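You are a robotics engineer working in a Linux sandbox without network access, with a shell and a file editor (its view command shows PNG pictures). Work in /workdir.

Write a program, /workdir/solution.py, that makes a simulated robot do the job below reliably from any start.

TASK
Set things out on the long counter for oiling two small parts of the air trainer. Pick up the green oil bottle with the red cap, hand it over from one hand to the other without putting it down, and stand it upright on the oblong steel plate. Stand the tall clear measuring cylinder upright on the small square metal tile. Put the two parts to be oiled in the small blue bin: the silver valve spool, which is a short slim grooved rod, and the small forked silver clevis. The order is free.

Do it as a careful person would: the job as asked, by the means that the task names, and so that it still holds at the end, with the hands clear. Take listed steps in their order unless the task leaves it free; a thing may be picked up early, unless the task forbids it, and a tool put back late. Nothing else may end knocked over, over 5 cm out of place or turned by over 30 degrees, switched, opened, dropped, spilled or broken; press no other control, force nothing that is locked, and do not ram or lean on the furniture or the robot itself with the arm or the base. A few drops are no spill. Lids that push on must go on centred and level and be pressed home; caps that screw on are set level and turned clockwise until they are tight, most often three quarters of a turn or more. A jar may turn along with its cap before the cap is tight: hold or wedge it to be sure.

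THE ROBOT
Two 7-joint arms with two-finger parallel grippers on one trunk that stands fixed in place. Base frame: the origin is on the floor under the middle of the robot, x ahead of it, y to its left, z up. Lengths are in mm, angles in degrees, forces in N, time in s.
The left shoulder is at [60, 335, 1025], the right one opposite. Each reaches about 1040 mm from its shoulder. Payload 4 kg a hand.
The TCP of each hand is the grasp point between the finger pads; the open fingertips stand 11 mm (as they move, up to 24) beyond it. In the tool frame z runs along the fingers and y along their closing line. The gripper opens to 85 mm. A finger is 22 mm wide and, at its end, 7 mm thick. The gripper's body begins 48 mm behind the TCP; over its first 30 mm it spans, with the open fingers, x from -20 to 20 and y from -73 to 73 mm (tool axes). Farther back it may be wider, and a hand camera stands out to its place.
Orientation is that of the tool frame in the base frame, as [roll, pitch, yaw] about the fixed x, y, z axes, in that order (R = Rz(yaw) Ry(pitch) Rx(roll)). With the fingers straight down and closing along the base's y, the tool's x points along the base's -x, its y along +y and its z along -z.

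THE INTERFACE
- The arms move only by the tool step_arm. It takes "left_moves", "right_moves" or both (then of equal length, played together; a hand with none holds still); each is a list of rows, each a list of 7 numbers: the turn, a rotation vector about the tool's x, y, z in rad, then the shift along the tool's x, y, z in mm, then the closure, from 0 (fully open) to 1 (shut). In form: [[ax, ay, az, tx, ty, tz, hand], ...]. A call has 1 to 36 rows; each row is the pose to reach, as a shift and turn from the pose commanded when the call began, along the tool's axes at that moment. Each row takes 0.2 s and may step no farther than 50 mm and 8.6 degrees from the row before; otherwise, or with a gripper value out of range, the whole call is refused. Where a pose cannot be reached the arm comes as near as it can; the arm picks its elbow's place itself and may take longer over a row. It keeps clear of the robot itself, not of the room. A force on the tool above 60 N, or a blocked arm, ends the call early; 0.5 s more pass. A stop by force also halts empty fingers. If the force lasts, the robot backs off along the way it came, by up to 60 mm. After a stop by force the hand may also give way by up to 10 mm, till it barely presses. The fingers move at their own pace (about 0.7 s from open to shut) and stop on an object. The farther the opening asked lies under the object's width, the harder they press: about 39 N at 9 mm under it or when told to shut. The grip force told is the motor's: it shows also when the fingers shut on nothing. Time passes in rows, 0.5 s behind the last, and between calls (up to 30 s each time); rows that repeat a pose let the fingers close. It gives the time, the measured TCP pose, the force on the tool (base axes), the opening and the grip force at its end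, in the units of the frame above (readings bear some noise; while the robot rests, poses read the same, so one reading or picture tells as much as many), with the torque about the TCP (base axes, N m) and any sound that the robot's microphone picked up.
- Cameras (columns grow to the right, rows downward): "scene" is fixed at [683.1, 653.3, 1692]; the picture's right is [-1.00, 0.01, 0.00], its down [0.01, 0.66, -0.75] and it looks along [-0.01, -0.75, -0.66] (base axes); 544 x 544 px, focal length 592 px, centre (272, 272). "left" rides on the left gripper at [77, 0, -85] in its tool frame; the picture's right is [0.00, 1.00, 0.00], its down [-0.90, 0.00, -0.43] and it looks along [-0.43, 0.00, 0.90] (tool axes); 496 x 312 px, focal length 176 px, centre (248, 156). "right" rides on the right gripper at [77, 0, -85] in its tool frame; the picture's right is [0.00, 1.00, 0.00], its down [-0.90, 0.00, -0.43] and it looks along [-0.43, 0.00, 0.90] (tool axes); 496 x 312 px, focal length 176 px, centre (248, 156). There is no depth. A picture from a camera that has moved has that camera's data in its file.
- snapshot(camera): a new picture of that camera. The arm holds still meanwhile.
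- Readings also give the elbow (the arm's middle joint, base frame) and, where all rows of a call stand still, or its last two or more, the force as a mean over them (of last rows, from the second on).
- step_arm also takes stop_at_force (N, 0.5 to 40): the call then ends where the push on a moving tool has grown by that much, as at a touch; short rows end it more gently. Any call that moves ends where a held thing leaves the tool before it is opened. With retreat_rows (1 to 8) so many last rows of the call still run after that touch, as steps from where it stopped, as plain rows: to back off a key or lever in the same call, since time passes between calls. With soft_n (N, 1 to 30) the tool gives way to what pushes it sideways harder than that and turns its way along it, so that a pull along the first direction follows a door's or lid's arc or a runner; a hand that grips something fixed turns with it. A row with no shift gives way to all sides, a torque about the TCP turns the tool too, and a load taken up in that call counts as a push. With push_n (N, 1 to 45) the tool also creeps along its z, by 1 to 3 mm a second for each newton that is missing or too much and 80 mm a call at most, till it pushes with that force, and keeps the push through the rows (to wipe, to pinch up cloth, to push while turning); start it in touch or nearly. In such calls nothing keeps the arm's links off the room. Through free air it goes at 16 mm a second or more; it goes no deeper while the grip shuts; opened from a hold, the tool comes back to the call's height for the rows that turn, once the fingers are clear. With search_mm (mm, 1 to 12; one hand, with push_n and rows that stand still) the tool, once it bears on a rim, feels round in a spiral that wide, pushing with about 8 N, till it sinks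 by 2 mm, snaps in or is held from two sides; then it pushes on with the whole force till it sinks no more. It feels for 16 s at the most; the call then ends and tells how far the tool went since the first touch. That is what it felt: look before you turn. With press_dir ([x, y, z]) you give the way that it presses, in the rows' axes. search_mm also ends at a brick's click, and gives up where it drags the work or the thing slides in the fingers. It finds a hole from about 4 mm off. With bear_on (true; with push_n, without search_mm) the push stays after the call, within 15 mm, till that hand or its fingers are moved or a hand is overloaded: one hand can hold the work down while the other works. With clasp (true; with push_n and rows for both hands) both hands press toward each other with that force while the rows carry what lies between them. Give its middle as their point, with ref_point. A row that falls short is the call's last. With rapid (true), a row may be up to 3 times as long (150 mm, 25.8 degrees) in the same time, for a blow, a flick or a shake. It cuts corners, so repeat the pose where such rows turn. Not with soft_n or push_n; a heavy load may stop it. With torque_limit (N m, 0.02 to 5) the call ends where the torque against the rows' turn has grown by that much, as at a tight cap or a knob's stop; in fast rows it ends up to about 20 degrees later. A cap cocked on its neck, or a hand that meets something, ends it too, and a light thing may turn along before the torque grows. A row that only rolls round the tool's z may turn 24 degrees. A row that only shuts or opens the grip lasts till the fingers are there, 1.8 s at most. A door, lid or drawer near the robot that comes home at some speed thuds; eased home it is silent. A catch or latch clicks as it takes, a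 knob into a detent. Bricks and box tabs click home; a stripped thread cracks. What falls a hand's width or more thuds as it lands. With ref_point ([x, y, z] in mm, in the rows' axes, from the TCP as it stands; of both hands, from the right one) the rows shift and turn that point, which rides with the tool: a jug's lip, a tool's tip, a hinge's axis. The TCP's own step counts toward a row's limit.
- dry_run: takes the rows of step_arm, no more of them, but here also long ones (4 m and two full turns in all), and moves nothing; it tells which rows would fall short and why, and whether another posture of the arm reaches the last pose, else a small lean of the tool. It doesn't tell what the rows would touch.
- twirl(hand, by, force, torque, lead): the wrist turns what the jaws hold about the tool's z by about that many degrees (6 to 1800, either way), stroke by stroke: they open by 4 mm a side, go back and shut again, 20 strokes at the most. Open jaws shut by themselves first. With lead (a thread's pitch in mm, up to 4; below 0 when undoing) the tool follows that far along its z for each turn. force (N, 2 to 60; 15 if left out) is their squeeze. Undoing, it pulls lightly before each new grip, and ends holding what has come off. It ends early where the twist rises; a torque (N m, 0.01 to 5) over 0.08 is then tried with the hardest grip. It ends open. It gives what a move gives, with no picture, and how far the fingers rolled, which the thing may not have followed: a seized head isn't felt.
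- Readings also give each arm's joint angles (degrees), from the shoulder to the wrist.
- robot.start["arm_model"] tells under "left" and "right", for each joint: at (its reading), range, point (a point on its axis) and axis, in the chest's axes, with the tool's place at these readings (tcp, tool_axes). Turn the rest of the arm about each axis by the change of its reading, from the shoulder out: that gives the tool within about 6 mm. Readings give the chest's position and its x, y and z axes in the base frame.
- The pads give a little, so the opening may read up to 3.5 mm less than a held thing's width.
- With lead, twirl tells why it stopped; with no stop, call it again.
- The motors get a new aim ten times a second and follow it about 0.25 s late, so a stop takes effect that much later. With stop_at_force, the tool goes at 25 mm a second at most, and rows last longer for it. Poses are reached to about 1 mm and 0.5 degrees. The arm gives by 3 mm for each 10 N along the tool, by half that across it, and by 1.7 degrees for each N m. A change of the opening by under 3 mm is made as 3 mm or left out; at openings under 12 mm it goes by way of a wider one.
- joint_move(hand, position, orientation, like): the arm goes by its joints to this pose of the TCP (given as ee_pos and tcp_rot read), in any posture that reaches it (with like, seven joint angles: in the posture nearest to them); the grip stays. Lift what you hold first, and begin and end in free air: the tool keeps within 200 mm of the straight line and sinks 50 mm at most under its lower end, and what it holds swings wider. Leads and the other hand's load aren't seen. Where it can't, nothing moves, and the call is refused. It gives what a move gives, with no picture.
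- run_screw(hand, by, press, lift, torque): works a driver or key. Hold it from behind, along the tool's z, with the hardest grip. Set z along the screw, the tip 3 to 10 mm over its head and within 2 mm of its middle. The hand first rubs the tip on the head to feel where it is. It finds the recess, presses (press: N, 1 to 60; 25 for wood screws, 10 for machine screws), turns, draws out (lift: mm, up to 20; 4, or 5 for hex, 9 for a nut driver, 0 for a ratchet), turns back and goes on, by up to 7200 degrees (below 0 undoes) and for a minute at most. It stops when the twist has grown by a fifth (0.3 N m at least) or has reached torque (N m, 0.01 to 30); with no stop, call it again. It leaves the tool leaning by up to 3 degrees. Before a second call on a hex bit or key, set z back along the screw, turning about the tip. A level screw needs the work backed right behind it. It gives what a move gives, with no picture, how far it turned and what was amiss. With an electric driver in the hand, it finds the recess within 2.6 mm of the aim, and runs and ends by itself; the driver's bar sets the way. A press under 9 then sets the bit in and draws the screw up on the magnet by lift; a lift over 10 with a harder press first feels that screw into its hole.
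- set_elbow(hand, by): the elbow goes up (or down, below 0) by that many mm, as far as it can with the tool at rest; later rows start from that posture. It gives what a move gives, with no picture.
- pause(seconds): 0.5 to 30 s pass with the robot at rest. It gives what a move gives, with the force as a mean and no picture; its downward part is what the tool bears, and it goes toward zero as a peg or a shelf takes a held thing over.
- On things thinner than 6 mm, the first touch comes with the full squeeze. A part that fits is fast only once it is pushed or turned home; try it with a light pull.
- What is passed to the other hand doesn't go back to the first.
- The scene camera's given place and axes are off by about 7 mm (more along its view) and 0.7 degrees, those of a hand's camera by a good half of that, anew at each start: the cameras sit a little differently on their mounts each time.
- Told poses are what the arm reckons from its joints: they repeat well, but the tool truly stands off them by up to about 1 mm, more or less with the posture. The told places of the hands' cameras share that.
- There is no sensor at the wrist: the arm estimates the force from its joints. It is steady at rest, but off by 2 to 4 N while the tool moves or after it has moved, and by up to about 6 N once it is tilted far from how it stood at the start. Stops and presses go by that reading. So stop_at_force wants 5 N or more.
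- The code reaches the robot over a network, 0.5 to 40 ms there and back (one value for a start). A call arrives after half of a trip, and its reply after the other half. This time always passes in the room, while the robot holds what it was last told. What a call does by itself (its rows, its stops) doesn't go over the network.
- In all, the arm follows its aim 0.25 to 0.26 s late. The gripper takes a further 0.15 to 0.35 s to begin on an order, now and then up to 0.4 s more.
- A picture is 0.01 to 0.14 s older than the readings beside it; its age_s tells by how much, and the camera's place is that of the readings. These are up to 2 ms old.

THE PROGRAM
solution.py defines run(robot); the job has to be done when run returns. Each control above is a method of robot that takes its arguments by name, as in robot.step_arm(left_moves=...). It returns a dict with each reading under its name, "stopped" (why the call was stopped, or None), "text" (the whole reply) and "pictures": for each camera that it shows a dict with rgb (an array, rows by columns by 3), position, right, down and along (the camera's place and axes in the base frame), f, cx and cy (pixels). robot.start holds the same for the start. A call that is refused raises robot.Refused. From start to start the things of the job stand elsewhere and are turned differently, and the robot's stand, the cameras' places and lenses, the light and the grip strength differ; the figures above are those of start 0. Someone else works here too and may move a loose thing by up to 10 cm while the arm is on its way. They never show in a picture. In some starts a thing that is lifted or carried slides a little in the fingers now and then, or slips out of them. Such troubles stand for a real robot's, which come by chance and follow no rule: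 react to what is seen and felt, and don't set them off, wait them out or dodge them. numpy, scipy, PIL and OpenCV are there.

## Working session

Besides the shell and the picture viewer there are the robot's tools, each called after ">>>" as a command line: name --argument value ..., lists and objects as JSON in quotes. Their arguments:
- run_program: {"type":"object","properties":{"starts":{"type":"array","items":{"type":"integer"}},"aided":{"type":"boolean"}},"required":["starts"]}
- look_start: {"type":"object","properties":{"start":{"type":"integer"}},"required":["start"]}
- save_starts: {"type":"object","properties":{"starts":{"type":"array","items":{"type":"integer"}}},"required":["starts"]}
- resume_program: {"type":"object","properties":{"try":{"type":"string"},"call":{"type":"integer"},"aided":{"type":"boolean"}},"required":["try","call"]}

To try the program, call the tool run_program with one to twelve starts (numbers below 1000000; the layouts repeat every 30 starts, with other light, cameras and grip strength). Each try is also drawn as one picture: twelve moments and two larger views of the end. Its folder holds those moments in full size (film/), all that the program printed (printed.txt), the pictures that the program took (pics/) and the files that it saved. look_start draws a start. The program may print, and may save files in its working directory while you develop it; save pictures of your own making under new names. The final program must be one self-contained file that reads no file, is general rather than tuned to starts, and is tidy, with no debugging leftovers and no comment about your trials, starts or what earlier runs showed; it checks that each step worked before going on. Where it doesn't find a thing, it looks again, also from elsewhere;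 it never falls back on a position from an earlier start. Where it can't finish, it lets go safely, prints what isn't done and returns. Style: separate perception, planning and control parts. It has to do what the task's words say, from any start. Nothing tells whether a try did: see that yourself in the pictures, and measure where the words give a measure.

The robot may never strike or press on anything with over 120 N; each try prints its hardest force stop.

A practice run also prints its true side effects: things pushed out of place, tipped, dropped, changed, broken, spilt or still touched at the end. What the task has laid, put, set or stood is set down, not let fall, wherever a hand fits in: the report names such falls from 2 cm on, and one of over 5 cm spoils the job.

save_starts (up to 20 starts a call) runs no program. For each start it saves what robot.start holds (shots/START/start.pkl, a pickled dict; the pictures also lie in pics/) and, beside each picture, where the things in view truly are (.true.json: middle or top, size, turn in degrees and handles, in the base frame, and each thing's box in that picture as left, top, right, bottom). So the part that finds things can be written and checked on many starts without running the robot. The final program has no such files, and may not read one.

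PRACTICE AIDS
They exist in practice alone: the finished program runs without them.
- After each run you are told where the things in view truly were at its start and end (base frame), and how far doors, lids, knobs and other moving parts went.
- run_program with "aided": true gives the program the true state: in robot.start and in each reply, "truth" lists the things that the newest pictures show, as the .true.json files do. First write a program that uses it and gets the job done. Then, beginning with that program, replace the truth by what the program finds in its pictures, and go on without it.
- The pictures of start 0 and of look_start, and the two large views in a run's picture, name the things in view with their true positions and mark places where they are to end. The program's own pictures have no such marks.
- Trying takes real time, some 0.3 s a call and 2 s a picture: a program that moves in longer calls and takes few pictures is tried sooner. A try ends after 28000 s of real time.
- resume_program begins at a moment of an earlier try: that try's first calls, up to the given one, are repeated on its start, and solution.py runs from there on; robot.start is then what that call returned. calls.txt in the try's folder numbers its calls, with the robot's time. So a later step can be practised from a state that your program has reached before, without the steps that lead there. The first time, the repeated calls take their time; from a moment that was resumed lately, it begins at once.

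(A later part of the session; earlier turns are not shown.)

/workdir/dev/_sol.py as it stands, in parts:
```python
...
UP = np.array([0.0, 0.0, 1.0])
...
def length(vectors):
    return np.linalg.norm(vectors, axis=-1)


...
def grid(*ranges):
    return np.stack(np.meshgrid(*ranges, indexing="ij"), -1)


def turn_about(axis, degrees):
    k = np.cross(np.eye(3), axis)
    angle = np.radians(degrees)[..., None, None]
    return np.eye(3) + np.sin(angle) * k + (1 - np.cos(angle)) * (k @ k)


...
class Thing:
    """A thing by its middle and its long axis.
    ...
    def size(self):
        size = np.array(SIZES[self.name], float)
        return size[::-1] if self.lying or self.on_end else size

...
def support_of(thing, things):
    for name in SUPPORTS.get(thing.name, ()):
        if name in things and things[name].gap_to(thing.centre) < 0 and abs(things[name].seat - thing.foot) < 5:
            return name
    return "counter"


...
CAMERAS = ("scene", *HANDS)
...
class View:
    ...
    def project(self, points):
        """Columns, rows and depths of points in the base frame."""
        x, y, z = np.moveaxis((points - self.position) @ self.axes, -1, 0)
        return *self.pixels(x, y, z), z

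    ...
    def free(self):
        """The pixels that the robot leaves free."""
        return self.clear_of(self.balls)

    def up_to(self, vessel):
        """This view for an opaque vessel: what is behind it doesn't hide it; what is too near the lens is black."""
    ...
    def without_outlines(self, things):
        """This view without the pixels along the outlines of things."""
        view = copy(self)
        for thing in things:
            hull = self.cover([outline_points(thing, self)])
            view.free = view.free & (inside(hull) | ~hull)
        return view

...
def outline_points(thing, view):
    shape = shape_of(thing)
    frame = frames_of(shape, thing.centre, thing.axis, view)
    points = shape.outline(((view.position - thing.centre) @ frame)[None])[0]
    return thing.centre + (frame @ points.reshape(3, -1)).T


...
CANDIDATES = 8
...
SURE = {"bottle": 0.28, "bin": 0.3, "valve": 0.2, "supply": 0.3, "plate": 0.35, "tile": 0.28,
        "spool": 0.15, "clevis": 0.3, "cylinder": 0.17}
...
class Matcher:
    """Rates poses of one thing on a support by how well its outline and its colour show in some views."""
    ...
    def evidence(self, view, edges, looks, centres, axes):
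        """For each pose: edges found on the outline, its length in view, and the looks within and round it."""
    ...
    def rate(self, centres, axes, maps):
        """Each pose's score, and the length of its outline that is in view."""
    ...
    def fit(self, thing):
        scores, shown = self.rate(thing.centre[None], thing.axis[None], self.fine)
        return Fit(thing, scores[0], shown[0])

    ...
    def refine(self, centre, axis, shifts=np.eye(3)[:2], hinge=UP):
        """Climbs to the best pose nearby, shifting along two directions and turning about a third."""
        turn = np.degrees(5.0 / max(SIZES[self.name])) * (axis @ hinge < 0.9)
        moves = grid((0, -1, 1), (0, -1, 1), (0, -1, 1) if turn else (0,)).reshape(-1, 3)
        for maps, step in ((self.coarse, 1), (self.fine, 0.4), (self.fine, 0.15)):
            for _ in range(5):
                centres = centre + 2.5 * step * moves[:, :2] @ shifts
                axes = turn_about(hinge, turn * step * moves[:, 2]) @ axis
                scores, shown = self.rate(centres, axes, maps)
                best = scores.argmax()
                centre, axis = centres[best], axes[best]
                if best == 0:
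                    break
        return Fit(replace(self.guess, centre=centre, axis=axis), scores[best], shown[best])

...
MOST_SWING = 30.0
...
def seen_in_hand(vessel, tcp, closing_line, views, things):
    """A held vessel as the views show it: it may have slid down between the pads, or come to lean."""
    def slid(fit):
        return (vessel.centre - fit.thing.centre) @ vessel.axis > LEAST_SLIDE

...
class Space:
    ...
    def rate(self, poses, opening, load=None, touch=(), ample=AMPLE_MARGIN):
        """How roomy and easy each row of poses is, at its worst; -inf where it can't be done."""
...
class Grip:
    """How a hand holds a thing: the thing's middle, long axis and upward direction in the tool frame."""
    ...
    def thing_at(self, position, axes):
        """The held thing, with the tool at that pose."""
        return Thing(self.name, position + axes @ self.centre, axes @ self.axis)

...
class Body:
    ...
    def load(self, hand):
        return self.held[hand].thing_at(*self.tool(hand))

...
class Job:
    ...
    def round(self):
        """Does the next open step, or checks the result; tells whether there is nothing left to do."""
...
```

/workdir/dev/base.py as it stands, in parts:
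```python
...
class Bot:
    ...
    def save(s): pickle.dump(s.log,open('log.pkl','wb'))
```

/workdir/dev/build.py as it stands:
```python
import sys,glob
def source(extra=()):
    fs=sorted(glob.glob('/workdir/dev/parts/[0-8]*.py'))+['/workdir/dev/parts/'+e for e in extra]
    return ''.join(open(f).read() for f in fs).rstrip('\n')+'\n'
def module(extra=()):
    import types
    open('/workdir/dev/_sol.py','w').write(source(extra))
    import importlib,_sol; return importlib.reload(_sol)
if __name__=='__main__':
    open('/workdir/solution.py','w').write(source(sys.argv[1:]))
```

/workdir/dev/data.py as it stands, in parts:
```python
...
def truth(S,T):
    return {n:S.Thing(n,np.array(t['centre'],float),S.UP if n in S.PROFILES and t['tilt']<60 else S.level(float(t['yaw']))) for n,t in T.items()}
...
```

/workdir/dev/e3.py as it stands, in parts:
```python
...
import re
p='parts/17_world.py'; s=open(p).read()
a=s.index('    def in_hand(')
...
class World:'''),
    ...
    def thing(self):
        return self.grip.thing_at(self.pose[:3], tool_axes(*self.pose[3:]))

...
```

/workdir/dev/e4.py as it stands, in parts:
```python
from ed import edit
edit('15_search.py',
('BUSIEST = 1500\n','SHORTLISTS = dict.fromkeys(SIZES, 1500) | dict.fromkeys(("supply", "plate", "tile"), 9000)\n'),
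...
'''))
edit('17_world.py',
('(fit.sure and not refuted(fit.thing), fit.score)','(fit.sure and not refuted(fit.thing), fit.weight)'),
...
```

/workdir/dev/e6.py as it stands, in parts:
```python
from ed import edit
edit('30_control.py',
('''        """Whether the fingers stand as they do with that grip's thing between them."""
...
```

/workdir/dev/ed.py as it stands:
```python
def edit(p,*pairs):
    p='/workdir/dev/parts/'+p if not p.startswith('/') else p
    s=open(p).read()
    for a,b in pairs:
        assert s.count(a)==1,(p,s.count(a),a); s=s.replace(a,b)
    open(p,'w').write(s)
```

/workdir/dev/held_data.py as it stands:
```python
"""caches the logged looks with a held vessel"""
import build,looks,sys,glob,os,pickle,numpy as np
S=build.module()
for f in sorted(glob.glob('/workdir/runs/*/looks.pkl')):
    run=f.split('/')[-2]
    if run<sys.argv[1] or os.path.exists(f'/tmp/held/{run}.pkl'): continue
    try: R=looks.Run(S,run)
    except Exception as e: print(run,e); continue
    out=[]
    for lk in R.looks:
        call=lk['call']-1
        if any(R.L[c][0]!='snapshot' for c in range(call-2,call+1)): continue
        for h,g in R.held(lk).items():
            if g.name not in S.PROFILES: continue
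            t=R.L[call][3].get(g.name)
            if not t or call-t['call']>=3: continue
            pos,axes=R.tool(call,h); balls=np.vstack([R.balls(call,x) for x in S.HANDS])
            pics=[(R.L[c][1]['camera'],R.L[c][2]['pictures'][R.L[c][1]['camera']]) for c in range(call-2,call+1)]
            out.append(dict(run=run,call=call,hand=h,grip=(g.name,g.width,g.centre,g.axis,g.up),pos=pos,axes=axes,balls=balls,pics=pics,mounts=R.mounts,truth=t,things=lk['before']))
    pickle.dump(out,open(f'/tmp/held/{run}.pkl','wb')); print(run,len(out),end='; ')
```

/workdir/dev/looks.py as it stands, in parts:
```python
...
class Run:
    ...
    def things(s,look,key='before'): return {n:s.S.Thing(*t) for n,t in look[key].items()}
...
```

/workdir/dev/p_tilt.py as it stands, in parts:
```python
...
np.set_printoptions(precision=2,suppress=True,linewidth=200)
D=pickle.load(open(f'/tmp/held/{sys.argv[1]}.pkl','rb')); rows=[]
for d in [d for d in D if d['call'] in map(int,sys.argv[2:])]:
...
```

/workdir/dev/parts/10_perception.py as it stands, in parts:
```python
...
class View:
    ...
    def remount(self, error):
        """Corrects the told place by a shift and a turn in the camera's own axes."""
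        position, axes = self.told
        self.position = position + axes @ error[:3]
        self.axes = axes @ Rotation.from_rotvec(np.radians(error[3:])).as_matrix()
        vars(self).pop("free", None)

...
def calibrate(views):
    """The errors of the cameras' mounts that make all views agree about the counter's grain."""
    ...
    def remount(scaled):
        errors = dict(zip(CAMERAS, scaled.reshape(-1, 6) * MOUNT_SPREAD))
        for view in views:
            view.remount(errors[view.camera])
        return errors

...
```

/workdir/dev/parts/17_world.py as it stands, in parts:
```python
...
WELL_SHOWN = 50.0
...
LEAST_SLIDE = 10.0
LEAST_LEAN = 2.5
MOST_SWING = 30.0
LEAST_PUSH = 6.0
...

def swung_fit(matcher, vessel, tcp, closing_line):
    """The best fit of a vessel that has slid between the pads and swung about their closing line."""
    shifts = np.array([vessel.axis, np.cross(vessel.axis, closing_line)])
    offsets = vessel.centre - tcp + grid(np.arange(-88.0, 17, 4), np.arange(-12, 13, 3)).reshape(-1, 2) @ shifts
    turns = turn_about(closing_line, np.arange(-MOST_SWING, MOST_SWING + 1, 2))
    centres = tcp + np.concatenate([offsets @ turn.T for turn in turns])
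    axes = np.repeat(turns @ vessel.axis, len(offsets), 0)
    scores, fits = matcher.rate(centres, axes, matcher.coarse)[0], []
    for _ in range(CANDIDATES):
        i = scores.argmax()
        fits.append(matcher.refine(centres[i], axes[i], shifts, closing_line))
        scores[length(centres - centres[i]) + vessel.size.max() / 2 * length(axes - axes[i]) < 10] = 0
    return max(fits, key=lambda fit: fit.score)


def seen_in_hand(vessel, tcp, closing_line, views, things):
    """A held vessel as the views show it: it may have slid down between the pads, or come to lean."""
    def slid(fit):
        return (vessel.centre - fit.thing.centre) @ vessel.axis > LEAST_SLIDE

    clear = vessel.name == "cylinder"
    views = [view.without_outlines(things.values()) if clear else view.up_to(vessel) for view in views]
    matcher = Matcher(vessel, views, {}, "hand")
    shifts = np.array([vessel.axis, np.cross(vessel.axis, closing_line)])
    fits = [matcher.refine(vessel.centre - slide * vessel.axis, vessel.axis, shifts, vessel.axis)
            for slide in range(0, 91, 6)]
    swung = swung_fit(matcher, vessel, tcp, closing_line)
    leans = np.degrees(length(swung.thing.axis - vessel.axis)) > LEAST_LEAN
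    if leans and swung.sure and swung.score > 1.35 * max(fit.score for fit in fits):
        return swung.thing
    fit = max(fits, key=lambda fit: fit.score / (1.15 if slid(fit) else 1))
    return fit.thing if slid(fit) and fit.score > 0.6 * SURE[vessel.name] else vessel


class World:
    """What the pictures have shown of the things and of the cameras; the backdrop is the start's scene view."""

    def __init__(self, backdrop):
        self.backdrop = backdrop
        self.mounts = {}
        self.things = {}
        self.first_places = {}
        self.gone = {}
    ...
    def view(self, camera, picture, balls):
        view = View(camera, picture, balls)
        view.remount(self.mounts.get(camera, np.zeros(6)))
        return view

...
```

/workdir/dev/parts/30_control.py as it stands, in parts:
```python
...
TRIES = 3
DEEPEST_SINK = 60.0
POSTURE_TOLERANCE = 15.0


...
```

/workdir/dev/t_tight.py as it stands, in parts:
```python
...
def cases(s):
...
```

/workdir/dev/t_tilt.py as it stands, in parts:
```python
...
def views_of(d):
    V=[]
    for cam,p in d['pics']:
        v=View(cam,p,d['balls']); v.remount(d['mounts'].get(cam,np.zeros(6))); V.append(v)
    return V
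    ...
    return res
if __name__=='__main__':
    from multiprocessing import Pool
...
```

```bash
cd /workdir/dev; python3 - <<'E'
from ed import edit
edit('17_world.py',('''    if leans and swung.sure and swung.score > 1.35 * max(fit.score for fit in fits):
''','''    if leans and swung.sure and swung.shown > 3 * WELL_SHOWN and swung.score > 1.35 * max(fit.score for fit in fits):
'''))
E
python3 lint.py | head -5; python3 build.py 90_truth.py
```

```text
2214 lines
unused def run
long function grasp 39
undefined set()
0 triple blanks
```

>>> run_program --starts '[257,253]' --aided true

```text
start 257: the program ran to its end; ended at 412 s after 354 calls; force stops 0; side effects: none; picture: runs/053_start257/film.png
truly, at the start (base frame, mm): air tool oil can middle [878.0, -279.0, 985.0], turned -65.0 degrees; steel slide plate middle [894.0, 74.0, 906.0], turned 151.0 degrees; measuring cylinder middle [639.0, -152.0, 985.0], turned 99.0 degrees; polished metal tile middle [665.0, -61.0, 904.0], turned -68.0 degrees; valve spool middle [820.0, 370.0, 983.0], turned -90.0 degrees; bin blue top [461.0, 68.0, 903.0], turned 75.0 degrees; rod clevis middle [647.0, 66.0, 910.0], turned -88.0 degrees; parts bin middle [461.0, 68.0, 925.0], turned 75.0 degrees
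truly, at the end (base frame, mm): air tool oil can middle [896.0, 79.0, 997.0], turned 14.0 degrees; steel slide plate middle [894.0, 74.0, 906.0], turned 151.0 degrees; measuring cylinder middle [665.0, -61.0, 994.0], turned 102.0 degrees; polished metal tile middle [665.0, -61.0, 904.0], turned -68.0 degrees; valve spool middle [468.0, 91.0, 911.0], turned -15.0 degrees; bin blue top [461.0, 68.0, 903.0], turned 75.0 degrees; rod clevis middle [465.0, 50.0, 913.0], turned -60.0 degrees; counter reset button middle [703.0, 520.0, 1108.0], slid to -0.0 (shut 0.0, open 5.0); relay box stop button middle [703.0, 575.0, 1108.0], slid to -0.0 (shut 0.0, open 5.0); relay box start button middle [703.0, 630.0, 1108.0], slid to -0.0 (shut 0.0, open 5.0)
truly, parts that move: counter reset button slides from 0 (shut) to 5 (open) mm: -0 at the start, -0 to -0 on the way, -0 at the end; relay box stop button slides from 0 (shut) to 5 (open) mm: -0 at the start, -0 to -0 on the way, -0 at the end; relay box start button slides from 0 (shut) to 5 (open) mm: -0 at the start, -0 to -0 on the way, -0 at the end; shock absorber rod slides from 0 (shut) to 23 (open) mm: -0 at the start, -0 to -0 on the way, -0 at the end; relay box power switch turns from 0 (shut) to 90 (open) degrees: 0 at the start, 0 to 0 on the way, 0 at the end; air trainer valve lever turns from -28 (shut) to 28 (open) degrees: -28 at the start, -28 to -28 on the way, -28 at the end
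17 bottle r 14 
  call 100 release bottle true tilt 0 pitch 18
105 cylinder l 29 
  call 129 slid cylinder to 117
  call 129 WRONG cylinder [ -1.4  -3.1 -20.5] tilt 0
  call 133 slid cylinder to 98
  call 133 LEANS cylinder pitch 32.0 -> 39.4 true tilt 0
  call 139 release cylinder true tilt 7 pitch 39
  call 144 moved cylinder [-7.5  7.9  0. ]
144 clevis l 26 
  call 165 step_arm stopped in row 4 (left hand): the held thing left the tool; the commanded pose is now the 
Planning anew: the left hand has no hold of the clevis.
189 cylinder r 36 
  call 219 release cylinder true tilt 0 pitch 32
224 clevis l 26 
284 spool l 6 
  call 324 WRONG clevis [-4.5 -4.2  0. ] tilt 0
calls 355 looks 68 cpu 126

start 253: the program ran to its end; ended at 382 s after 371 calls; force stops 0; side effects: none; picture: runs/053_start253/film.png
truly, at the start (base frame, mm): air tool oil can middle [643.0, -292.0, 985.0], turned -6.0 degrees; steel slide plate middle [746.0, -81.0, 906.0], turned -19.0 degrees; measuring cylinder middle [556.0, -356.0, 985.0], turned 174.0 degrees; polished metal tile middle [843.0, 55.0, 904.0], turned 162.0 degrees; valve spool middle [905.0, 320.0, 983.0], turned -90.0 degrees; bin blue top [456.0, 120.0, 903.0], turned 0.0 degrees; rod clevis middle [465.0, -18.0, 910.0], turned -83.0 degrees; parts bin middle [456.0, 120.0, 925.0], turned 0.0 degrees
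truly, at the end (base frame, mm): air tool oil can middle [745.0, -83.0, 997.0], turned -153.0 degrees; steel slide plate middle [746.0, -81.0, 906.0], turned -19.0 degrees; measuring cylinder middle [842.0, 56.0, 994.0], turned -175.0 degrees; polished metal tile middle [843.0, 55.0, 904.0], turned 162.0 degrees; valve spool middle [453.0, 116.0, 911.0], turned -45.0 degrees; bin blue top [456.0, 120.0, 903.0], turned 0.0 degrees; rod clevis middle [466.0, 130.0, 913.0], turned -45.0 degrees; counter reset button middle [703.0, 470.0, 1108.0], slid to -0.0 (shut 0.0, open 5.0); relay box stop button middle [703.0, 525.0, 1108.0], slid to -0.0 (shut 0.0, open 5.0); relay box start button middle [703.0, 580.0, 1108.0], slid to -0.0 (shut 0.0, open 5.0); parts bin middle [456.0, 120.0, 925.0], turned 0.0 degrees
truly, parts that move: counter reset button slides from 0 (shut) to 5 (open) mm: -0 at the start, -0 to -0 on the way, -0 at the end; relay box stop button slides from 0 (shut) to 5 (open) mm: -0 at the start, -0 to -0 on the way, -0 at the end; relay box start button slides from 0 (shut) to 5 (open) mm: -0 at the start, -0 to -0 on the way, -0 at the end; drop weight latch handle turns from 0 (shut) to 90 (open) degrees: 0 at the start, 0 to 0 on the way, 0 at the end; relay box power switch turns from 0 (shut) to 90 (open) degrees: 0 at the start, 0 to 0 on the way, 0 at the end; air trainer valve lever turns from -28 (shut) to 28 (open) degrees: -28 at the start, -28 to -28 on the way, -28 at the end; fourth cupboard left door turns from 0 (shut) to 100 (open) degrees: 0 at the start, 0 to 0 on the way, 0 at the end
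17 bottle r 19 
  call 124 release bottle true tilt 0 pitch 17
129 cylinder l 36 
  call 161 slid cylinder to 146
  call 161 LEANS cylinder pitch 32.0 -> 35.3 true tilt 3
Planning anew: the load has slid too far in the left hand.
  call 174 release cylinder true tilt 0 pitch 35
182 cylinder l 36 
  call 197 WRONG cylinder [ 0.9 -0.1  8.4] tilt 1
  call 230 release cylinder true tilt 0 pitch 32
235 clevis l 19 
301 spool l -0 
  call 367 WRONG spool [-8.8 -8.3  0. ] tilt 110
calls 372 looks 80 cpu 128
```

```bash
cd /workdir/dev; export OMP_NUM_THREADS=1 OPENBLAS_NUM_THREADS=1; python3 held_data.py 053; cat > p_held.py <<'E'
import build,sys,pickle,numpy as np,cv2
from PIL import Image
S=build.module()
from _sol import *
from t_tilt import views_of
np.set_printoptions(precision=2,suppress=True,linewidth=200)
rows=[]
for d in pickle.load(open(f'/tmp/held/{sys.argv[1]}.pkl','rb')):
    if str(d['call']) not in sys.argv[2:]: continue
    g=Grip(*d['grip']); load=g.thing_at(d['pos'],d['axes']); things={n:Thing(*t) for n,t in d['things'].items()}; V=views_of(d); line=d['axes'][:,1]
    seen=seen_in_hand(load,d['pos'],line,V,things); W=[v.without_outlines(things.values()) if g.name=='cylinder' else v.up_to(load) for v in V]
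    M=Matcher(load,W,{},'hand'); true=M.refine(np.array(d['truth']['centre'],float),UP,np.array([UP,np.cross(UP,line)]),UP); row=[]
    print(d['call'],'tilt',d['truth']['tilt'])
    for nm,t in(('true',true.thing),('seen',seen)):
        print('  ',nm,t.centre,t.axis,'%.2f'%M.fit(t).score,[np.ravel(M.evidence(v,*m,t.centre[None],t.axis[None]))[:2].round() for v,m in zip(W,M.fine)])
    for v in (W[0],W[CAMERAS.index(d['hand'])]):
        a=np.ascontiguousarray(v.rgb); b=np.ascontiguousarray(v.rgb*(0.45+0.55*v.free[...,None]),np.float32)
        for t,col in((true.thing,(0,255,0)),(seen,(255,0,0))):
            for u,w in zip(*v.project(outline_points(t,v))[:2]): cv2.circle(b,(int(u),int(w)),1,col,-1)
        if v.camera=='scene':
            c,r,_=v.project(load.centre); a,b=(cv2.resize(cv2.getRectSubPix(np.float32(x),(156,156),(float(c),float(r))),(312,312)) for x in(a,b))
        row+=[a,b]
    rows.append(np.hstack(row))
Image.fromarray(np.uint8(np.vstack(rows))).save('m0.png')
E
python3 p_held.py 053_start257 125 129 133 137; python3 -c "
import pickle
print([(d['call'],d['grip'][0]) for d in pickle.load(open('/tmp/held/053_start257.pkl','rb'))])"
```

```text
053_start253 35; 053_start257 20; 125 tilt 1
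   true [ 639.3  -146.78 1008.  ] [0. 0. 1.] 0.38 [array([20., 39.], dtype=float32), array([173., 401.], dtype=float32), array([ 6., 26.], dtype=float32)]
   seen [ 638.29 -149.92 1013.  ] [0. 0. 1.] 0.19 [array([12., 35.], dtype=float32), array([ 72., 396.], dtype=float32), array([12., 27.], dtype=float32)]
129 tilt 0
   true [ 654.29 -102.74 1030.62] [0. 0. 1.] 0.43 [array([2., 3.], dtype=float32), array([184., 373.], dtype=float32), array([2., 3.], dtype=float32)]
   seen [ 654.55 -107.06 1014.51] [-0. -0.  1.] 0.23 [array([ 0., 13.], dtype=float32), array([ 87., 319.], dtype=float32), array([ 7., 18.], dtype=float32)]
133 tilt 0
   true [ 661.23  -68.82 1050.62] [0. 0. 1.] 0.41 [array([ 8., 16.], dtype=float32), array([140., 283.], dtype=float32), array([ 8., 22.], dtype=float32)]
   seen [ 660.9   -72.05 1053.54] [-0.11  0.07  0.99] 0.29 [array([ 5., 14.], dtype=float32), array([ 99., 276.], dtype=float32), array([ 5., 22.], dtype=float32)]
137 tilt 7
   true [ 665.9   -56.65 1037.38] [0. 0. 1.] 0.22 [array([1., 3.], dtype=float32), array([ 44., 147.], dtype=float32), array([ 4., 14.], dtype=float32)]
   seen [ 665.63  -60.34 1034.55] [-0.01 -0.    1.  ] 0.16 [array([2., 5.], dtype=float32), array([ 43., 216.], dtype=float32), array([ 2., 17.], dtype=float32)]
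[(40, 'bottle'), (44, 'bottle'), (48, 'bottle'), (52, 'bottle'), (56, 'bottle'), (60, 'bottle'), (64, 'bottle'), (68, 'bottle'), (72, 'bottle'), (80, 'bottle'), (86, 'bottle'), (90, 'bottle'), (94, 'bottle'), (98, 'bottle'), (125, 'cylinder'), (129, 'cylinder'), (133, 'cylinder'), (137, 'cylinder'), (213, 'cylinder'), (217, 'cylinder')]
```

View /workdir/dev/m0.png

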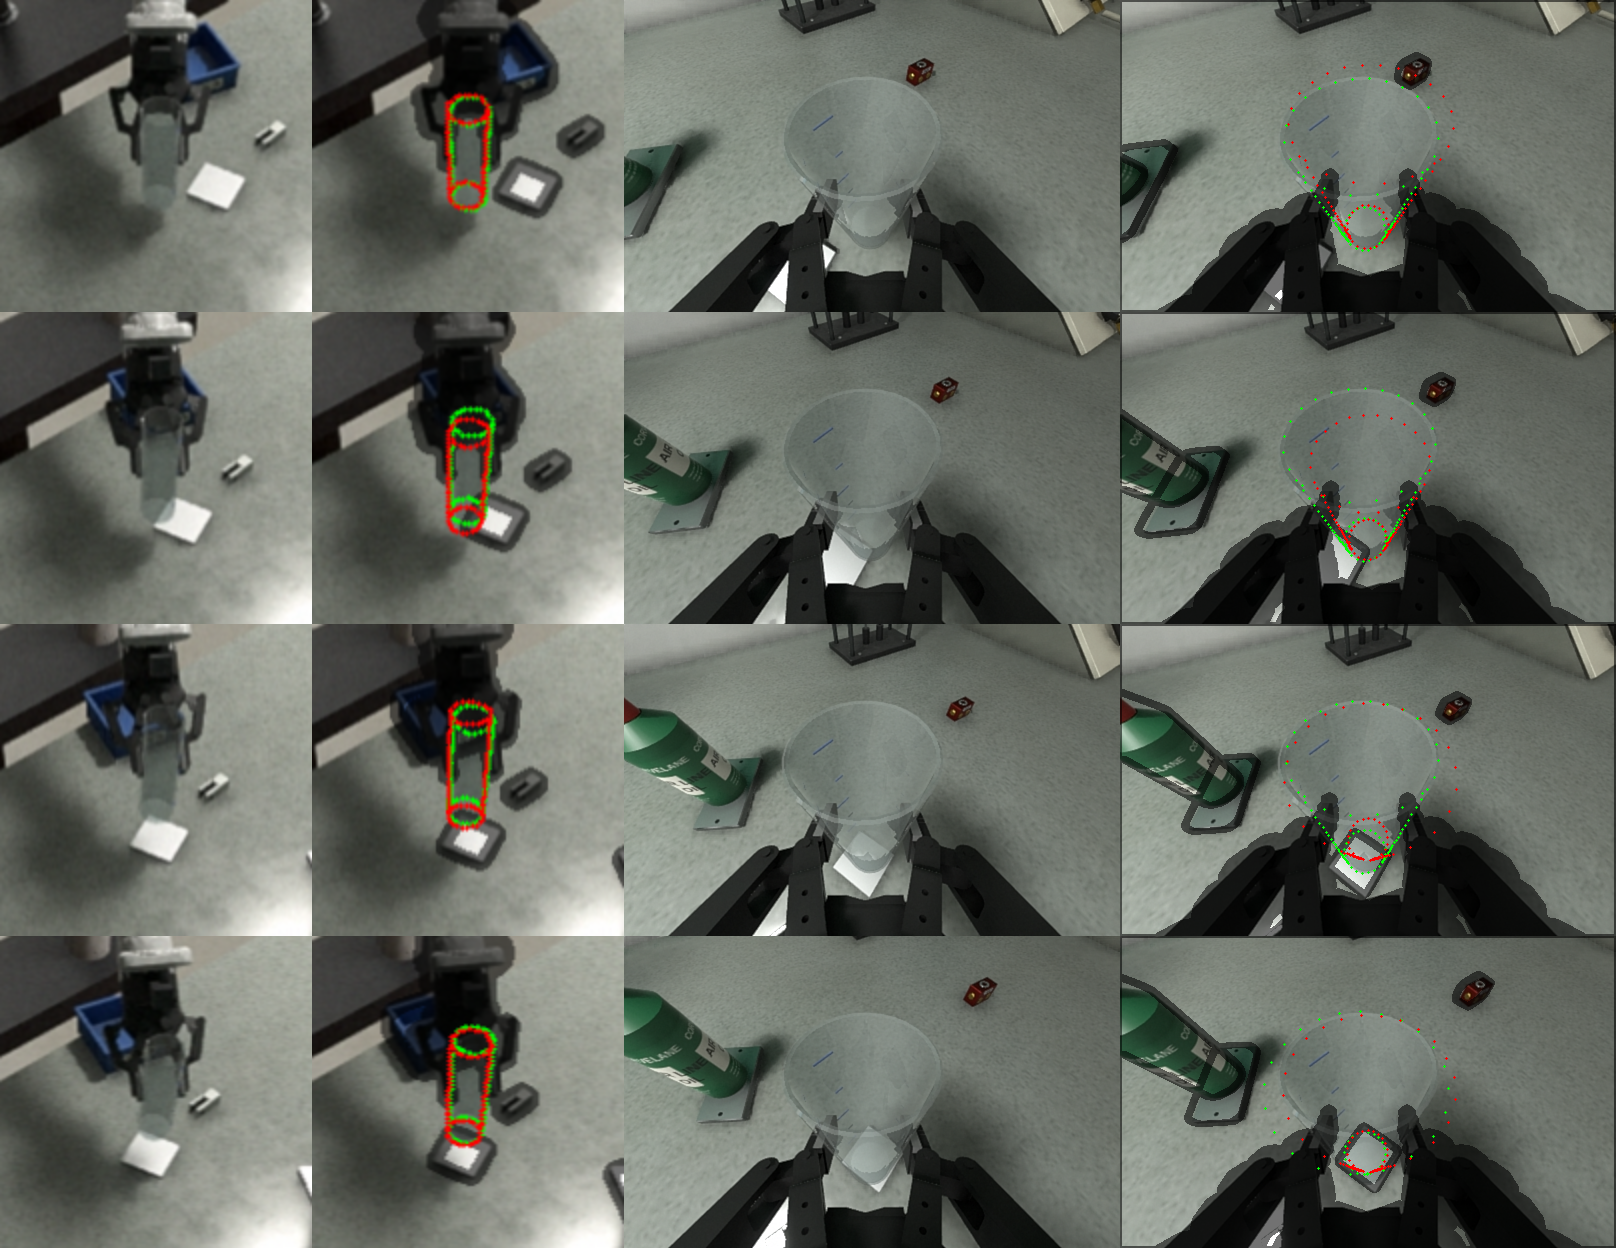

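```bash
cd /workdir/dev; python3 - <<'E'
from ed import edit
edit('15_search.py',('''        """Climbs to the best pose nearby, shifting along two directions and turning about a third."""
''','''        """Climbs to the best pose nearby, shifting along some directions and turning about a hinge."""
'''),('''        moves = grid((0, -1, 1), (0, -1, 1), (0, -1, 1) if turn else (0,)).reshape(-1, 3)
''','''        moves = np.array(list(product(*[(0, -1, 1)] * len(shifts), (0, -1, 1) if turn else (0,))))
'''),('moves[:, :2] @ shifts','moves[:, :-1] @ shifts'),('turn * step * moves[:, 2])','turn * step * moves[:, -1])'))
E
cat > t_tilt6.py <<'E'
"""the in-hand fit with and without a shift along the closing line"""
import build,sys,glob,os,pickle,numpy as np,cv2,time,zlib
cv2.setNumThreads(1)
S=build.module()
from _sol import *
from t_tilt import views_of
def swung(matcher,vessel,tcp,line,shifts):
    offsets=vessel.centre-tcp+grid(np.arange(-88.0,17,4),np.arange(-12,13,3)).reshape(-1,2)@shifts[:2]
    turns=turn_about(line,np.arange(-MOST_SWING,MOST_SWING+1,2))
    centres=tcp+np.concatenate([offsets@turn.T for turn in turns]); axes=np.repeat(turns@vessel.axis,len(offsets),0)
    scores=matcher.rate(centres,axes,matcher.coarse)[0]; starts=[]
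    for _ in range(CANDIDATES):
        i=scores.argmax(); starts.append((centres[i],axes[i]))
        scores[length(centres-centres[i])+vessel.size.max()/2*length(axes-axes[i])<10]=0
    return starts
def parts(vessel,tcp,line,views):
    m=Matcher(vessel,views,{},'hand'); sh=np.array([vessel.axis,np.cross(vessel.axis,line),line]); starts=swung(m,vessel,tcp,line,sh); out={}
    pl=lambda f:(f.score,f.shown,f.thing.centre,f.thing.axis)
    for k,shifts in(('now',sh[:2]),('lat',sh*[[1],[1],[.5]])):
        fits=[m.refine(vessel.centre-s*vessel.axis,vessel.axis,shifts,vessel.axis) for s in range(0,91,6)]
        out[k]=[pl(f) for f in fits],pl(max((m.refine(c,a,shifts,line) for c,a in starts),key=lambda f:f.score))
    return out
def one(f):
    res=[]; rng=np.random.default_rng(zlib.crc32(f.encode())); all_='/05' in f
    for d in pickle.load(open(f,'rb')):
        g=Grip(*d['grip']); low=g.height<60
        if not all_ and rng.random()>(.7 if g.name=='cylinder' else .2 if low else .06): continue
        load=g.thing_at(d['pos'],d['axes']); line=d['axes'][:,1]; V=views_of(d); T=np.array(d['truth']['centre']); things={n:Thing(*t) for n,t in d['things'].items()}
        base=dict(run=d['run'],call=d['call'],name=g.name,height=g.height,pitch=g.upright_pitch,T=T,tilt=d['truth']['tilt'],line=line,tcp=d['pos'],axes=d['axes']); cases=[(0,0,load)]
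        if d['truth']['tilt']<=1 and load.axis[2]>0.999 and rng.random()<.5:
            lean=rng.choice([0,5,9,15])*rng.choice([-1,1]); slide=rng.choice([0,15,30] if lean else [15,30]) *(not low or not lean); R=turn_about(line,lean)
            c=d['pos']+R@(T-d['pos']+slide*UP+rng.uniform(-3,3)*np.cross(UP,line)); c-=line*((c-d['pos'])@line); cases.append((lean,slide,Thing(g.name,c,R@UP)))
        W=[v.without_outlines(things.values()) if g.name=='cylinder' else v.up_to(load) for v in V]
        for lean,slide,p in cases: res.append(dict(base,lean=lean,slide=slide,prior=(p.centre,p.axis),variants=parts(p,d['pos'],line,W)))
    return res
if __name__=='__main__':
    from multiprocessing import Pool
    with Pool(2) as p: D=sum(p.map(one,sorted(glob.glob('/tmp/held/'+sys.argv[1])),1),[])
    pickle.dump(D,open('/tmp/tilt6.pkl','wb')); print(len(D))
E
cat > a_tilt6.py <<'E'
import pickle,numpy as np,sys
D=pickle.load(open('/tmp/tilt6.pkl','rb')); L=np.linalg.norm; SURE={'bottle':.28,'cylinder':.17}; RATIO=float(sys.argv[1]) if sys.argv[1:] else 1.35
def decide(d,k):
    fits,sw=d['variants'][k]; c,a=d['prior']; slid=lambda f:(c-f[2])@a>10; sure=SURE[d['name']]
    top=max(f[0] for f in fits); leans=np.degrees(L(sw[3]-a))>2.5
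    rs=max([f[0] for f in fits if slid(f)],default=0)/max([f[0] for f in fits if not slid(f)],default=.01)
    if leans and sw[0]>sure and sw[1]>150 and sw[0]>RATIO*top: return 'lean',sw,sw[0]/top,rs
    f=max(fits,key=lambda f:f[0]/(1.15 if slid(f) else 1))
    return ('slid',f,sw[0]/top*leans,rs) if slid(f) and f[0]>.6*sure else ('kept',(f[0],f[1],c,a),sw[0]/top*leans,rs)
tl=lambda a:np.degrees(np.arccos(min(1,a[2])))
for k in D[0]['variants']:
    print('==',k)
    for nm,sel in(('cyl',lambda d:d['name']=='cylinder'),('low',lambda d:d['name']=='bottle' and d['height']<60),('high',lambda d:d['name']=='bottle' and d['height']>=60)):
        A=[d for d in D if sel(d) and not d['lean'] and not d['slide'] and L(d['prior'][0]-d['T'])<7 and abs(tl(d['prior'][1])-d['tilt'])<2.5]
        if not A: continue
        R=[decide(d,k) for d in A]
        print(nm,len(A),'score 0/2/10/50',np.round(np.percentile([r[1][0] for r in R],[0,2,10,50]),2),'lean ratios',np.round(sorted([r[2] for r in R])[-6:],2),'slide ratios',np.round(sorted([r[3] for r in R])[-6:],2),'false',[(d['run'][-3:],d['call'],r[0]) for d,r in zip(A,R) if r[0]!='kept'])
        for lean in (0,5,9,15):
            B=[d for d in D if sel(d) and abs(d['lean'])==lean and (d['lean'] or d['slide'])]
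            R=[decide(d,k) for d in B]
            print('    lean',lean,len(B),'right',sum(tl(r[1][3])<3 and L(r[1][2]-d['T'])<9 for d,r in zip(B,R)),'kept',sum(r[0]=='kept' for r in R),'worst',round(max([tl(r[1][3]) for r in R],default=0)),end=';')
        print()
    for d in D:
        if d['run']=='053_start257' and d['name']=='cylinder' and not d['lean'] and not d['slide']:
            r=decide(d,k); print('   ',d['call'],r[0],'%.2f err %.0f tilt %.0f true %d'%(r[1][0],L(r[1][2]-d['T']),tl(r[1][3]),d['tilt']))
E
export OMP_NUM_THREADS=1 OPENBLAS_NUM_THREADS=1; time python3 t_tilt6.py '*'; python3 a_tilt6.py
```

```text
879
== now
cyl 371 score 0/2/10/50 [0.21 0.24 0.29 0.36] lean ratios [0.   1.05 1.1  1.2  1.24 1.28] slide ratios [0.97 0.97 0.99 1.07 1.08 1.24] false [('257', 129, 'slid')]
    lean 0 40 right 38 kept 2 worst 0;    lean 5 49 right 41 kept 1 worst 18;    lean 9 47 right 44 kept 1 worst 20;    lean 15 47 right 43 kept 0 worst 4;
low 128 score 0/2/10/50 [0.25 0.4  0.46 0.56] lean ratios [0. 0. 0. 0. 0. 0.] slide ratios [0.71 0.72 0.77 0.78 0.88 1.18] false [('115', 163, 'slid')]
    lean 0 8 right 7 kept 1 worst 0;    lean 5 18 right 18 kept 0 worst 2;    lean 9 18 right 17 kept 1 worst 9;    lean 15 14 right 14 kept 0 worst 1;
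high 71 score 0/2/10/50 [0.36 0.41 0.46 0.55] lean ratios [0. 0. 0. 0. 0. 0.] slide ratios [0.65 0.66 0.68 0.69 0.71 0.71] false []
    lean 0 5 right 5 kept 0 worst 0;    lean 5 9 right 7 kept 1 worst 5;    lean 9 7 right 6 kept 0 worst 9;    lean 15 7 right 6 kept 0 worst 15;
    125 kept 0.26 err 4 tilt 0 true 1
    129 slid 0.23 err 21 tilt 0 true 0
    133 lean 0.29 err 3 tilt 7 true 0
    137 kept 0.26 err 4 tilt 0 true 7
    213 kept 0.34 err 2 tilt 0 true 1
    217 kept 0.35 err 1 tilt 0 true 1
== lat
cyl 371 score 0/2/10/50 [0.25 0.3  0.33 0.41] lean ratios [0.   0.93 1.   1.03 1.12 1.13] slide ratios [0.91 0.92 0.93 0.93 0.93 0.97] false []
    lean 0 40 right 39 kept 1 worst 0;    lean 5 49 right 45 kept 2 worst 19;    lean 9 47 right 45 kept 1 worst 9;    lean 15 47 right 45 kept 0 worst 5;
low 128 score 0/2/10/50 [0.28 0.48 0.51 0.6 ] lean ratios [0. 0. 0. 0. 0. 0.] slide ratios [0.79 0.81 0.84 0.85 0.94 1.19] false [('115', 163, 'slid')]
    lean 0 8 right 7 kept 1 worst 0;    lean 5 18 right 17 kept 0 worst 1;    lean 9 18 right 17 kept 0 worst 5;    lean 15 14 right 14 kept 0 worst 1;
high 71 score 0/2/10/50 [0.38 0.44 0.47 0.6 ] lean ratios [0. 0. 0. 0. 0. 0.] slide ratios [0.66 0.66 0.69 0.72 0.77 0.8 ] false []
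    lean 0 5 right 5 kept 0 worst 0;    lean 5 9 right 7 kept 1 worst 5;    lean 9 7 right 6 kept 0 worst 9;    lean 15 7 right 6 kept 0 worst 15;
    125 kept 0.42 err 4 tilt 0 true 1
    129 kept 0.44 err 4 tilt 0 true 0
    133 kept 0.30 err 21 tilt 0 true 0
    137 lean 0.45 err 4 tilt 6 true 7
    213 kept 0.41 err 2 tilt 0 true 1
    217 kept 0.39 err 1 tilt 0 true 1
real	5m16.602s
user	10m14.112s
sys	0m2.959s
```

```bash
cd /workdir/dev; cat >> a_tilt6.py <<'E'
print('--- wrong answers with lat')
for d in D:
    r=decide(d,'lat'); fits,sw=d['variants']['lat']
    if abs(tl(r[1][3])-d['tilt'])>3.5 or L(r[1][2]-d['T'])>11: print(d['run'],d['call'],d['name'],'h%.0f'%d['height'],'inj',d['lean'],d['slide'],r[0],'score %.2f sw %.2f/%.0f top %.2f err %.0f tilt %.0f true %d; sw err %.0f tilt %.0f'%(r[1][0],sw[0],sw[1],max(f[0] for f in fits),L(r[1][2]-d['T']),tl(r[1][3]),d['tilt'],L(sw[2]-d['T']),tl(sw[3])))
A=[(d['variants']['lat'][1][0]/max(f[0] for f in d['variants']['lat'][0]),d['run'],d['call'],d['name'],L(d['variants']['lat'][1][2]-d['T']),tl(d['variants']['lat'][1][3]),d['tilt']) for d in D if not d['lean'] and not d['slide']]
for a in sorted(A)[::-1][:14]: print('%.2f %s %d %s err %.0f tilt %.1f true %d'%a)
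E
python3 a_tilt6.py | sed -n '/---/,$p'
```

```text
--- wrong answers with lat
022_start68 213 cylinder h95 inj 5 30 lean score 0.53 sw 0.53/170 top 0.23 err 56 tilt 19 true 0; sw err 56 tilt 19
023_start98 259 cylinder h95 inj 9 30 lean score 0.39 sw 0.39/504 top 0.21 err 5 tilt 4 true 0; sw err 5 tilt 4
023_start98 271 cylinder h95 inj -15 30 lean score 0.36 sw 0.36/349 top 0.16 err 5 tilt 4 true 0; sw err 5 tilt 4
027_start110 52 bottle h89 inj 9 15 slid score 0.49 sw 0.56/584 top 0.49 err 9 tilt 9 true 0; sw err 3 tilt 2
027_start115 87 cylinder h95 inj 5 0 kept score 0.26 sw 0.33/393 top 0.26 err 2 tilt 5 true 0; sw err 3 tilt 0
027_start115 163 bottle h35 inj 0 0 slid score 0.28 sw 0.47/145 top 0.28 err 16 tilt 0 true 0; sw err 26 tilt 3
027_start115 163 bottle h35 inj -9 0 lean score 0.46 sw 0.46/167 top 0.17 err 23 tilt 5 true 0; sw err 23 tilt 5
027_start115 171 bottle h52 inj 0 0 kept score 0.30 sw 0.34/748 top 0.30 err 17 tilt 0 true 0; sw err 28 tilt 4
027_start116 45 cylinder h95 inj 5 0 kept score 0.27 sw 0.35/473 top 0.27 err 3 tilt 5 true 1; sw err 3 tilt 1
027_start116 49 cylinder h95 inj 5 15 slid score 0.30 sw 0.35/445 top 0.30 err 4 tilt 5 true 0; sw err 3 tilt 1
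029_start131 45 cylinder h95 inj 9 30 kept score 0.34 sw 0.40/665 top 0.34 err 30 tilt 9 true 1; sw err 1 tilt 0
030_start138 57 cylinder h96 inj 0 30 kept score 0.40 sw 0.44/502 top 0.43 err 30 tilt 0 true 0; sw err 2 tilt 0
046_start101 153 bottle h87 inj 5 30 slid score 0.43 sw 0.58/898 top 0.43 err 9 tilt 5 true 0; sw err 3 tilt 1
046_start146 104 bottle h140 inj 0 0 kept score 0.50 sw 0.53/736 top 0.50 err 4 tilt 0 true 5; sw err 5 tilt 1
053_start253 60 bottle h88 inj 15 30 slid score 0.42 sw 0.56/651 top 0.42 err 13 tilt 15 true 1; sw err 2 tilt 3
053_start253 84 bottle h88 inj 5 0 kept score 0.35 sw 0.47/1038 top 0.35 err 2 tilt 5 true 1; sw err 1 tilt 0
053_start253 217 cylinder h96 inj 15 30 lean score 0.40 sw 0.40/303 top 0.19 err 4 tilt 5 true 0; sw err 4 tilt 5
053_start257 94 bottle h36 inj 0 15 kept score 0.48 sw 0.53/441 top 0.53 err 16 tilt 0 true 1; sw err 1 tilt 0
053_start257 133 cylinder h117 inj 0 0 kept score 0.30 sw 0.52/313 top 0.30 err 21 tilt 0 true 0; sw err 4 tilt 1
2.83 028_start146 84 cylinder err 2 tilt 7.3 true 8
2.58 028_start146 80 cylinder err 2 tilt 7.3 true 8
2.22 028_start146 92 cylinder err 3 tilt 8.0 true 8
1.80 025_start105 49 cylinder err 2 tilt 3.0 true 3
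1.76 053_start257 133 cylinder err 4 tilt 1.0 true 0
1.71 025_start105 45 cylinder err 3 tilt 3.1 true 3
1.69 027_start115 163 bottle err 26 tilt 2.5 true 0
1.62 047_start241 3 cylinder err 1 tilt 9.4 true 9
1.60 046_start241 154 cylinder err 1 tilt 1.9 true 1
1.54 025_start105 61 cylinder err 2 tilt 3.4 true 3
1.50 053_start253 161 cylinder err 2 tilt 3.0 true 3
1.43 053_start257 137 cylinder err 4 tilt 6.1 true 7
1.40 025_start107 180 bottle err 1 tilt 3.3 true 3
1.39 025_start107 204 bottle err 2 tilt 4.1 true 3
```

```bash
cd /workdir/dev; python3 - <<'E'
from ed import edit
src=open('parts/17_world.py').read()
a=src.index('def swung_fit'); b=src.index('class World')
new='''def swung_fit(matcher, vessel, tcp, closing_line, shifts):
    """The best fit of a vessel that has slid between the pads and swung about their closing line."""
    offsets = vessel.centre - tcp + grid(np.arange(-88.0, 17, 4), np.arange(-12, 13, 3)).reshape(-1, 2) @ shifts[:2]
    turns = turn_about(closing_line, np.arange(-MOST_SWING, MOST_SWING + 1, 2))
    centres = tcp + np.concatenate([offsets @ turn.T for turn in turns])
    axes = np.repeat(turns @ vessel.axis, len(offsets), 0)
    scores, fits = matcher.rate(centres, axes, matcher.coarse)[0], []
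    for _ in range(CANDIDATES):
        i = scores.argmax()
        fits.append(matcher.refine(centres[i], axes[i], shifts, closing_line))
        scores[length(centres - centres[i]) + vessel.size.max() / 2 * length(axes - axes[i]) < 10] = 0
    return max(fits, key=lambda fit: fit.weight)


def seen_in_hand(vessel, tcp, closing_line, views, things):
    """A held vessel as the views show it: it may have slid down between the pads, or come to lean."""
    def slid(fit):
        return (vessel.centre - fit.thing.centre) @ vessel.axis > LEAST_SLIDE

    clear = vessel.name == "cylinder"
    views = [view.without_outlines(things.values()) if clear else view.up_to(vessel) for view in views]
    matcher = Matcher(vessel, views, {}, "hand")
    shifts = np.array([vessel.axis, np.cross(vessel.axis, closing_line), closing_line / 2])
    fits = [matcher.refine(vessel.centre - slide * vessel.axis, vessel.axis, shifts, vessel.axis)
            for slide in range(0, 91, 6)]
    swung = swung_fit(matcher, vessel, tcp, closing_line, shifts)
    if swung.sure and swung.shown > 3 * WELL_SHOWN and swung.score > 1.35 * max(fit.score for fit in fits):
        return swung.thing
    fit = max(fits, key=lambda fit: fit.score / (1.15 if slid(fit) else 1))
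    return fit.thing if slid(fit) and fit.score > 0.6 * SURE[vessel.name] else vessel


'''
open('parts/17_world.py','w').write(src[:a]+new+src[b:])
edit('17_world.py',('LEAST_LEAN = 2.5\n',''))
edit('30_control.py',('DEEPEST_SINK = 60.0\n','DEEPEST_SINK = 60.0\nLEAST_LEAN = 2.5\n'))
E
python3 lint.py | head -5; export OMP_NUM_THREADS=1 OPENBLAS_NUM_THREADS=1; time python3 t_tilt4.py
```

```text
2212 lines
unused def run
long function grasp 39
undefined set()
0 triple blanks
Still running in the background as job /tmp/bash_jobs.1000/bab99c3fca57 (pid 16091).
```

```bash
J=/tmp/bash_jobs.1000/bab99c3fca57; for i in $(seq 1 110); do [ -f $J/rc ] && break; sleep 5; done; cat $J/rc; cat $J/stdout $J/stderr
```

```text
0
2212 lines
unused def run
long function grasp 39
undefined set()
0 triple blanks
2038 looks; changed 118
made worse:
  027_start115 129 bot err 0->31 tilt true 0 0->0
  027_start115 163 bot err 1->16 tilt true 0 0->0
  027_start115 179 bot err 17->31 tilt true 0 0->0
  027_start115 183 bot err 17->30 tilt true 1 0->0
left wrong:
  025_start101 48 bot err 53->9 tilt true 7 0->0
  025_start101 52 bot err 53->14 tilt true 35 0->39
  025_start101 56 bot err 54->13 tilt true 30 1->35
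  025_start101 60 bot err 54->13 tilt true 30 0->34
  025_start101 64 bot err 53->13 tilt true 30 0->33
  025_start101 84 bot err 53->13 tilt true 30 0->33
  025_start101 105 bot err 53->13 tilt true 29 1->33
  025_start101 356 bot err 54->14 tilt true 5 5->4
  025_start107 44 bot err 54->4 tilt true 5 0->0
  025_start107 47 bot err 3->3 tilt true 5 0->0
  027_start115 129 bot err 0->31 tilt true 0 0->0
  027_start115 163 bot err 1->16 tilt true 0 0->0
  027_start115 167 bot err 17->17 tilt true 1 0->0
  027_start115 171 bot err 17->17 tilt true 0 0->0
  027_start115 175 bot err 17->17 tilt true 0 0->0
  027_start115 179 bot err 17->31 tilt true 0 0->0
  027_start115 183 bot err 17->30 tilt true 1 0->0
  046_start101 48 bot err 51->6 tilt true 6 0->0
  046_start101 51 bot err 6->6 tilt true 6 0->0
  046_start101 55 bot err 6->6 tilt true 5 1->1
  046_start101 59 bot err 6->6 tilt true 6 0->0
  046_start146 101 bot err 51->7 tilt true 5 0->0
  046_start146 104 bot err 4->4 tilt true 5 0->0

real	10m14.575s
user	19m40.317s
sys	0m26.618s
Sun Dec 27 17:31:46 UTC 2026
```

```bash
cd /workdir/dev; export OMP_NUM_THREADS=1 OPENBLAS_NUM_THREADS=1; cat > t_115.py <<'E'
import build,looks,numpy as np
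S=build.module(); np.set_printoptions(precision=1,suppress=True)
R=looks.Run(S,'027_start115'); calls=[i for i,l in enumerate(R.L) if l[0]=='snapshot'][:9]
print('logged',R.mounts['scene']); V=[R.view(c) for c in calls]; M=S.calibrate(V); print('now   ',M['scene'])
T=R.truth(calls[-1],99)
for nm,m in(('logged',R.mounts),('now',M)):
    v=V[-1]; v.remount(m['scene']); print(nm,{n:round(float(S.Matcher(T[n],[v],T,S.support_of(T[n],T)).fit(T[n]).score),2) for n in('bottle','bin','plate','tile')})
E
python3 t_115.py; python3 build.py 90_truth.py
```

```text
logged [ 1.4  1.4 -1.5 -0.4  1.1  0. ]
now    [ 5.4 -6.  -0.5  0.3  1.3 -0.2]
logged {'bottle': 0.06, 'bin': 0.17, 'plate': 0.09, 'tile': -0.04}
now {'bottle': 0.7, 'bin': 0.57, 'plate': 0.55, 'tile': 0.46}
```

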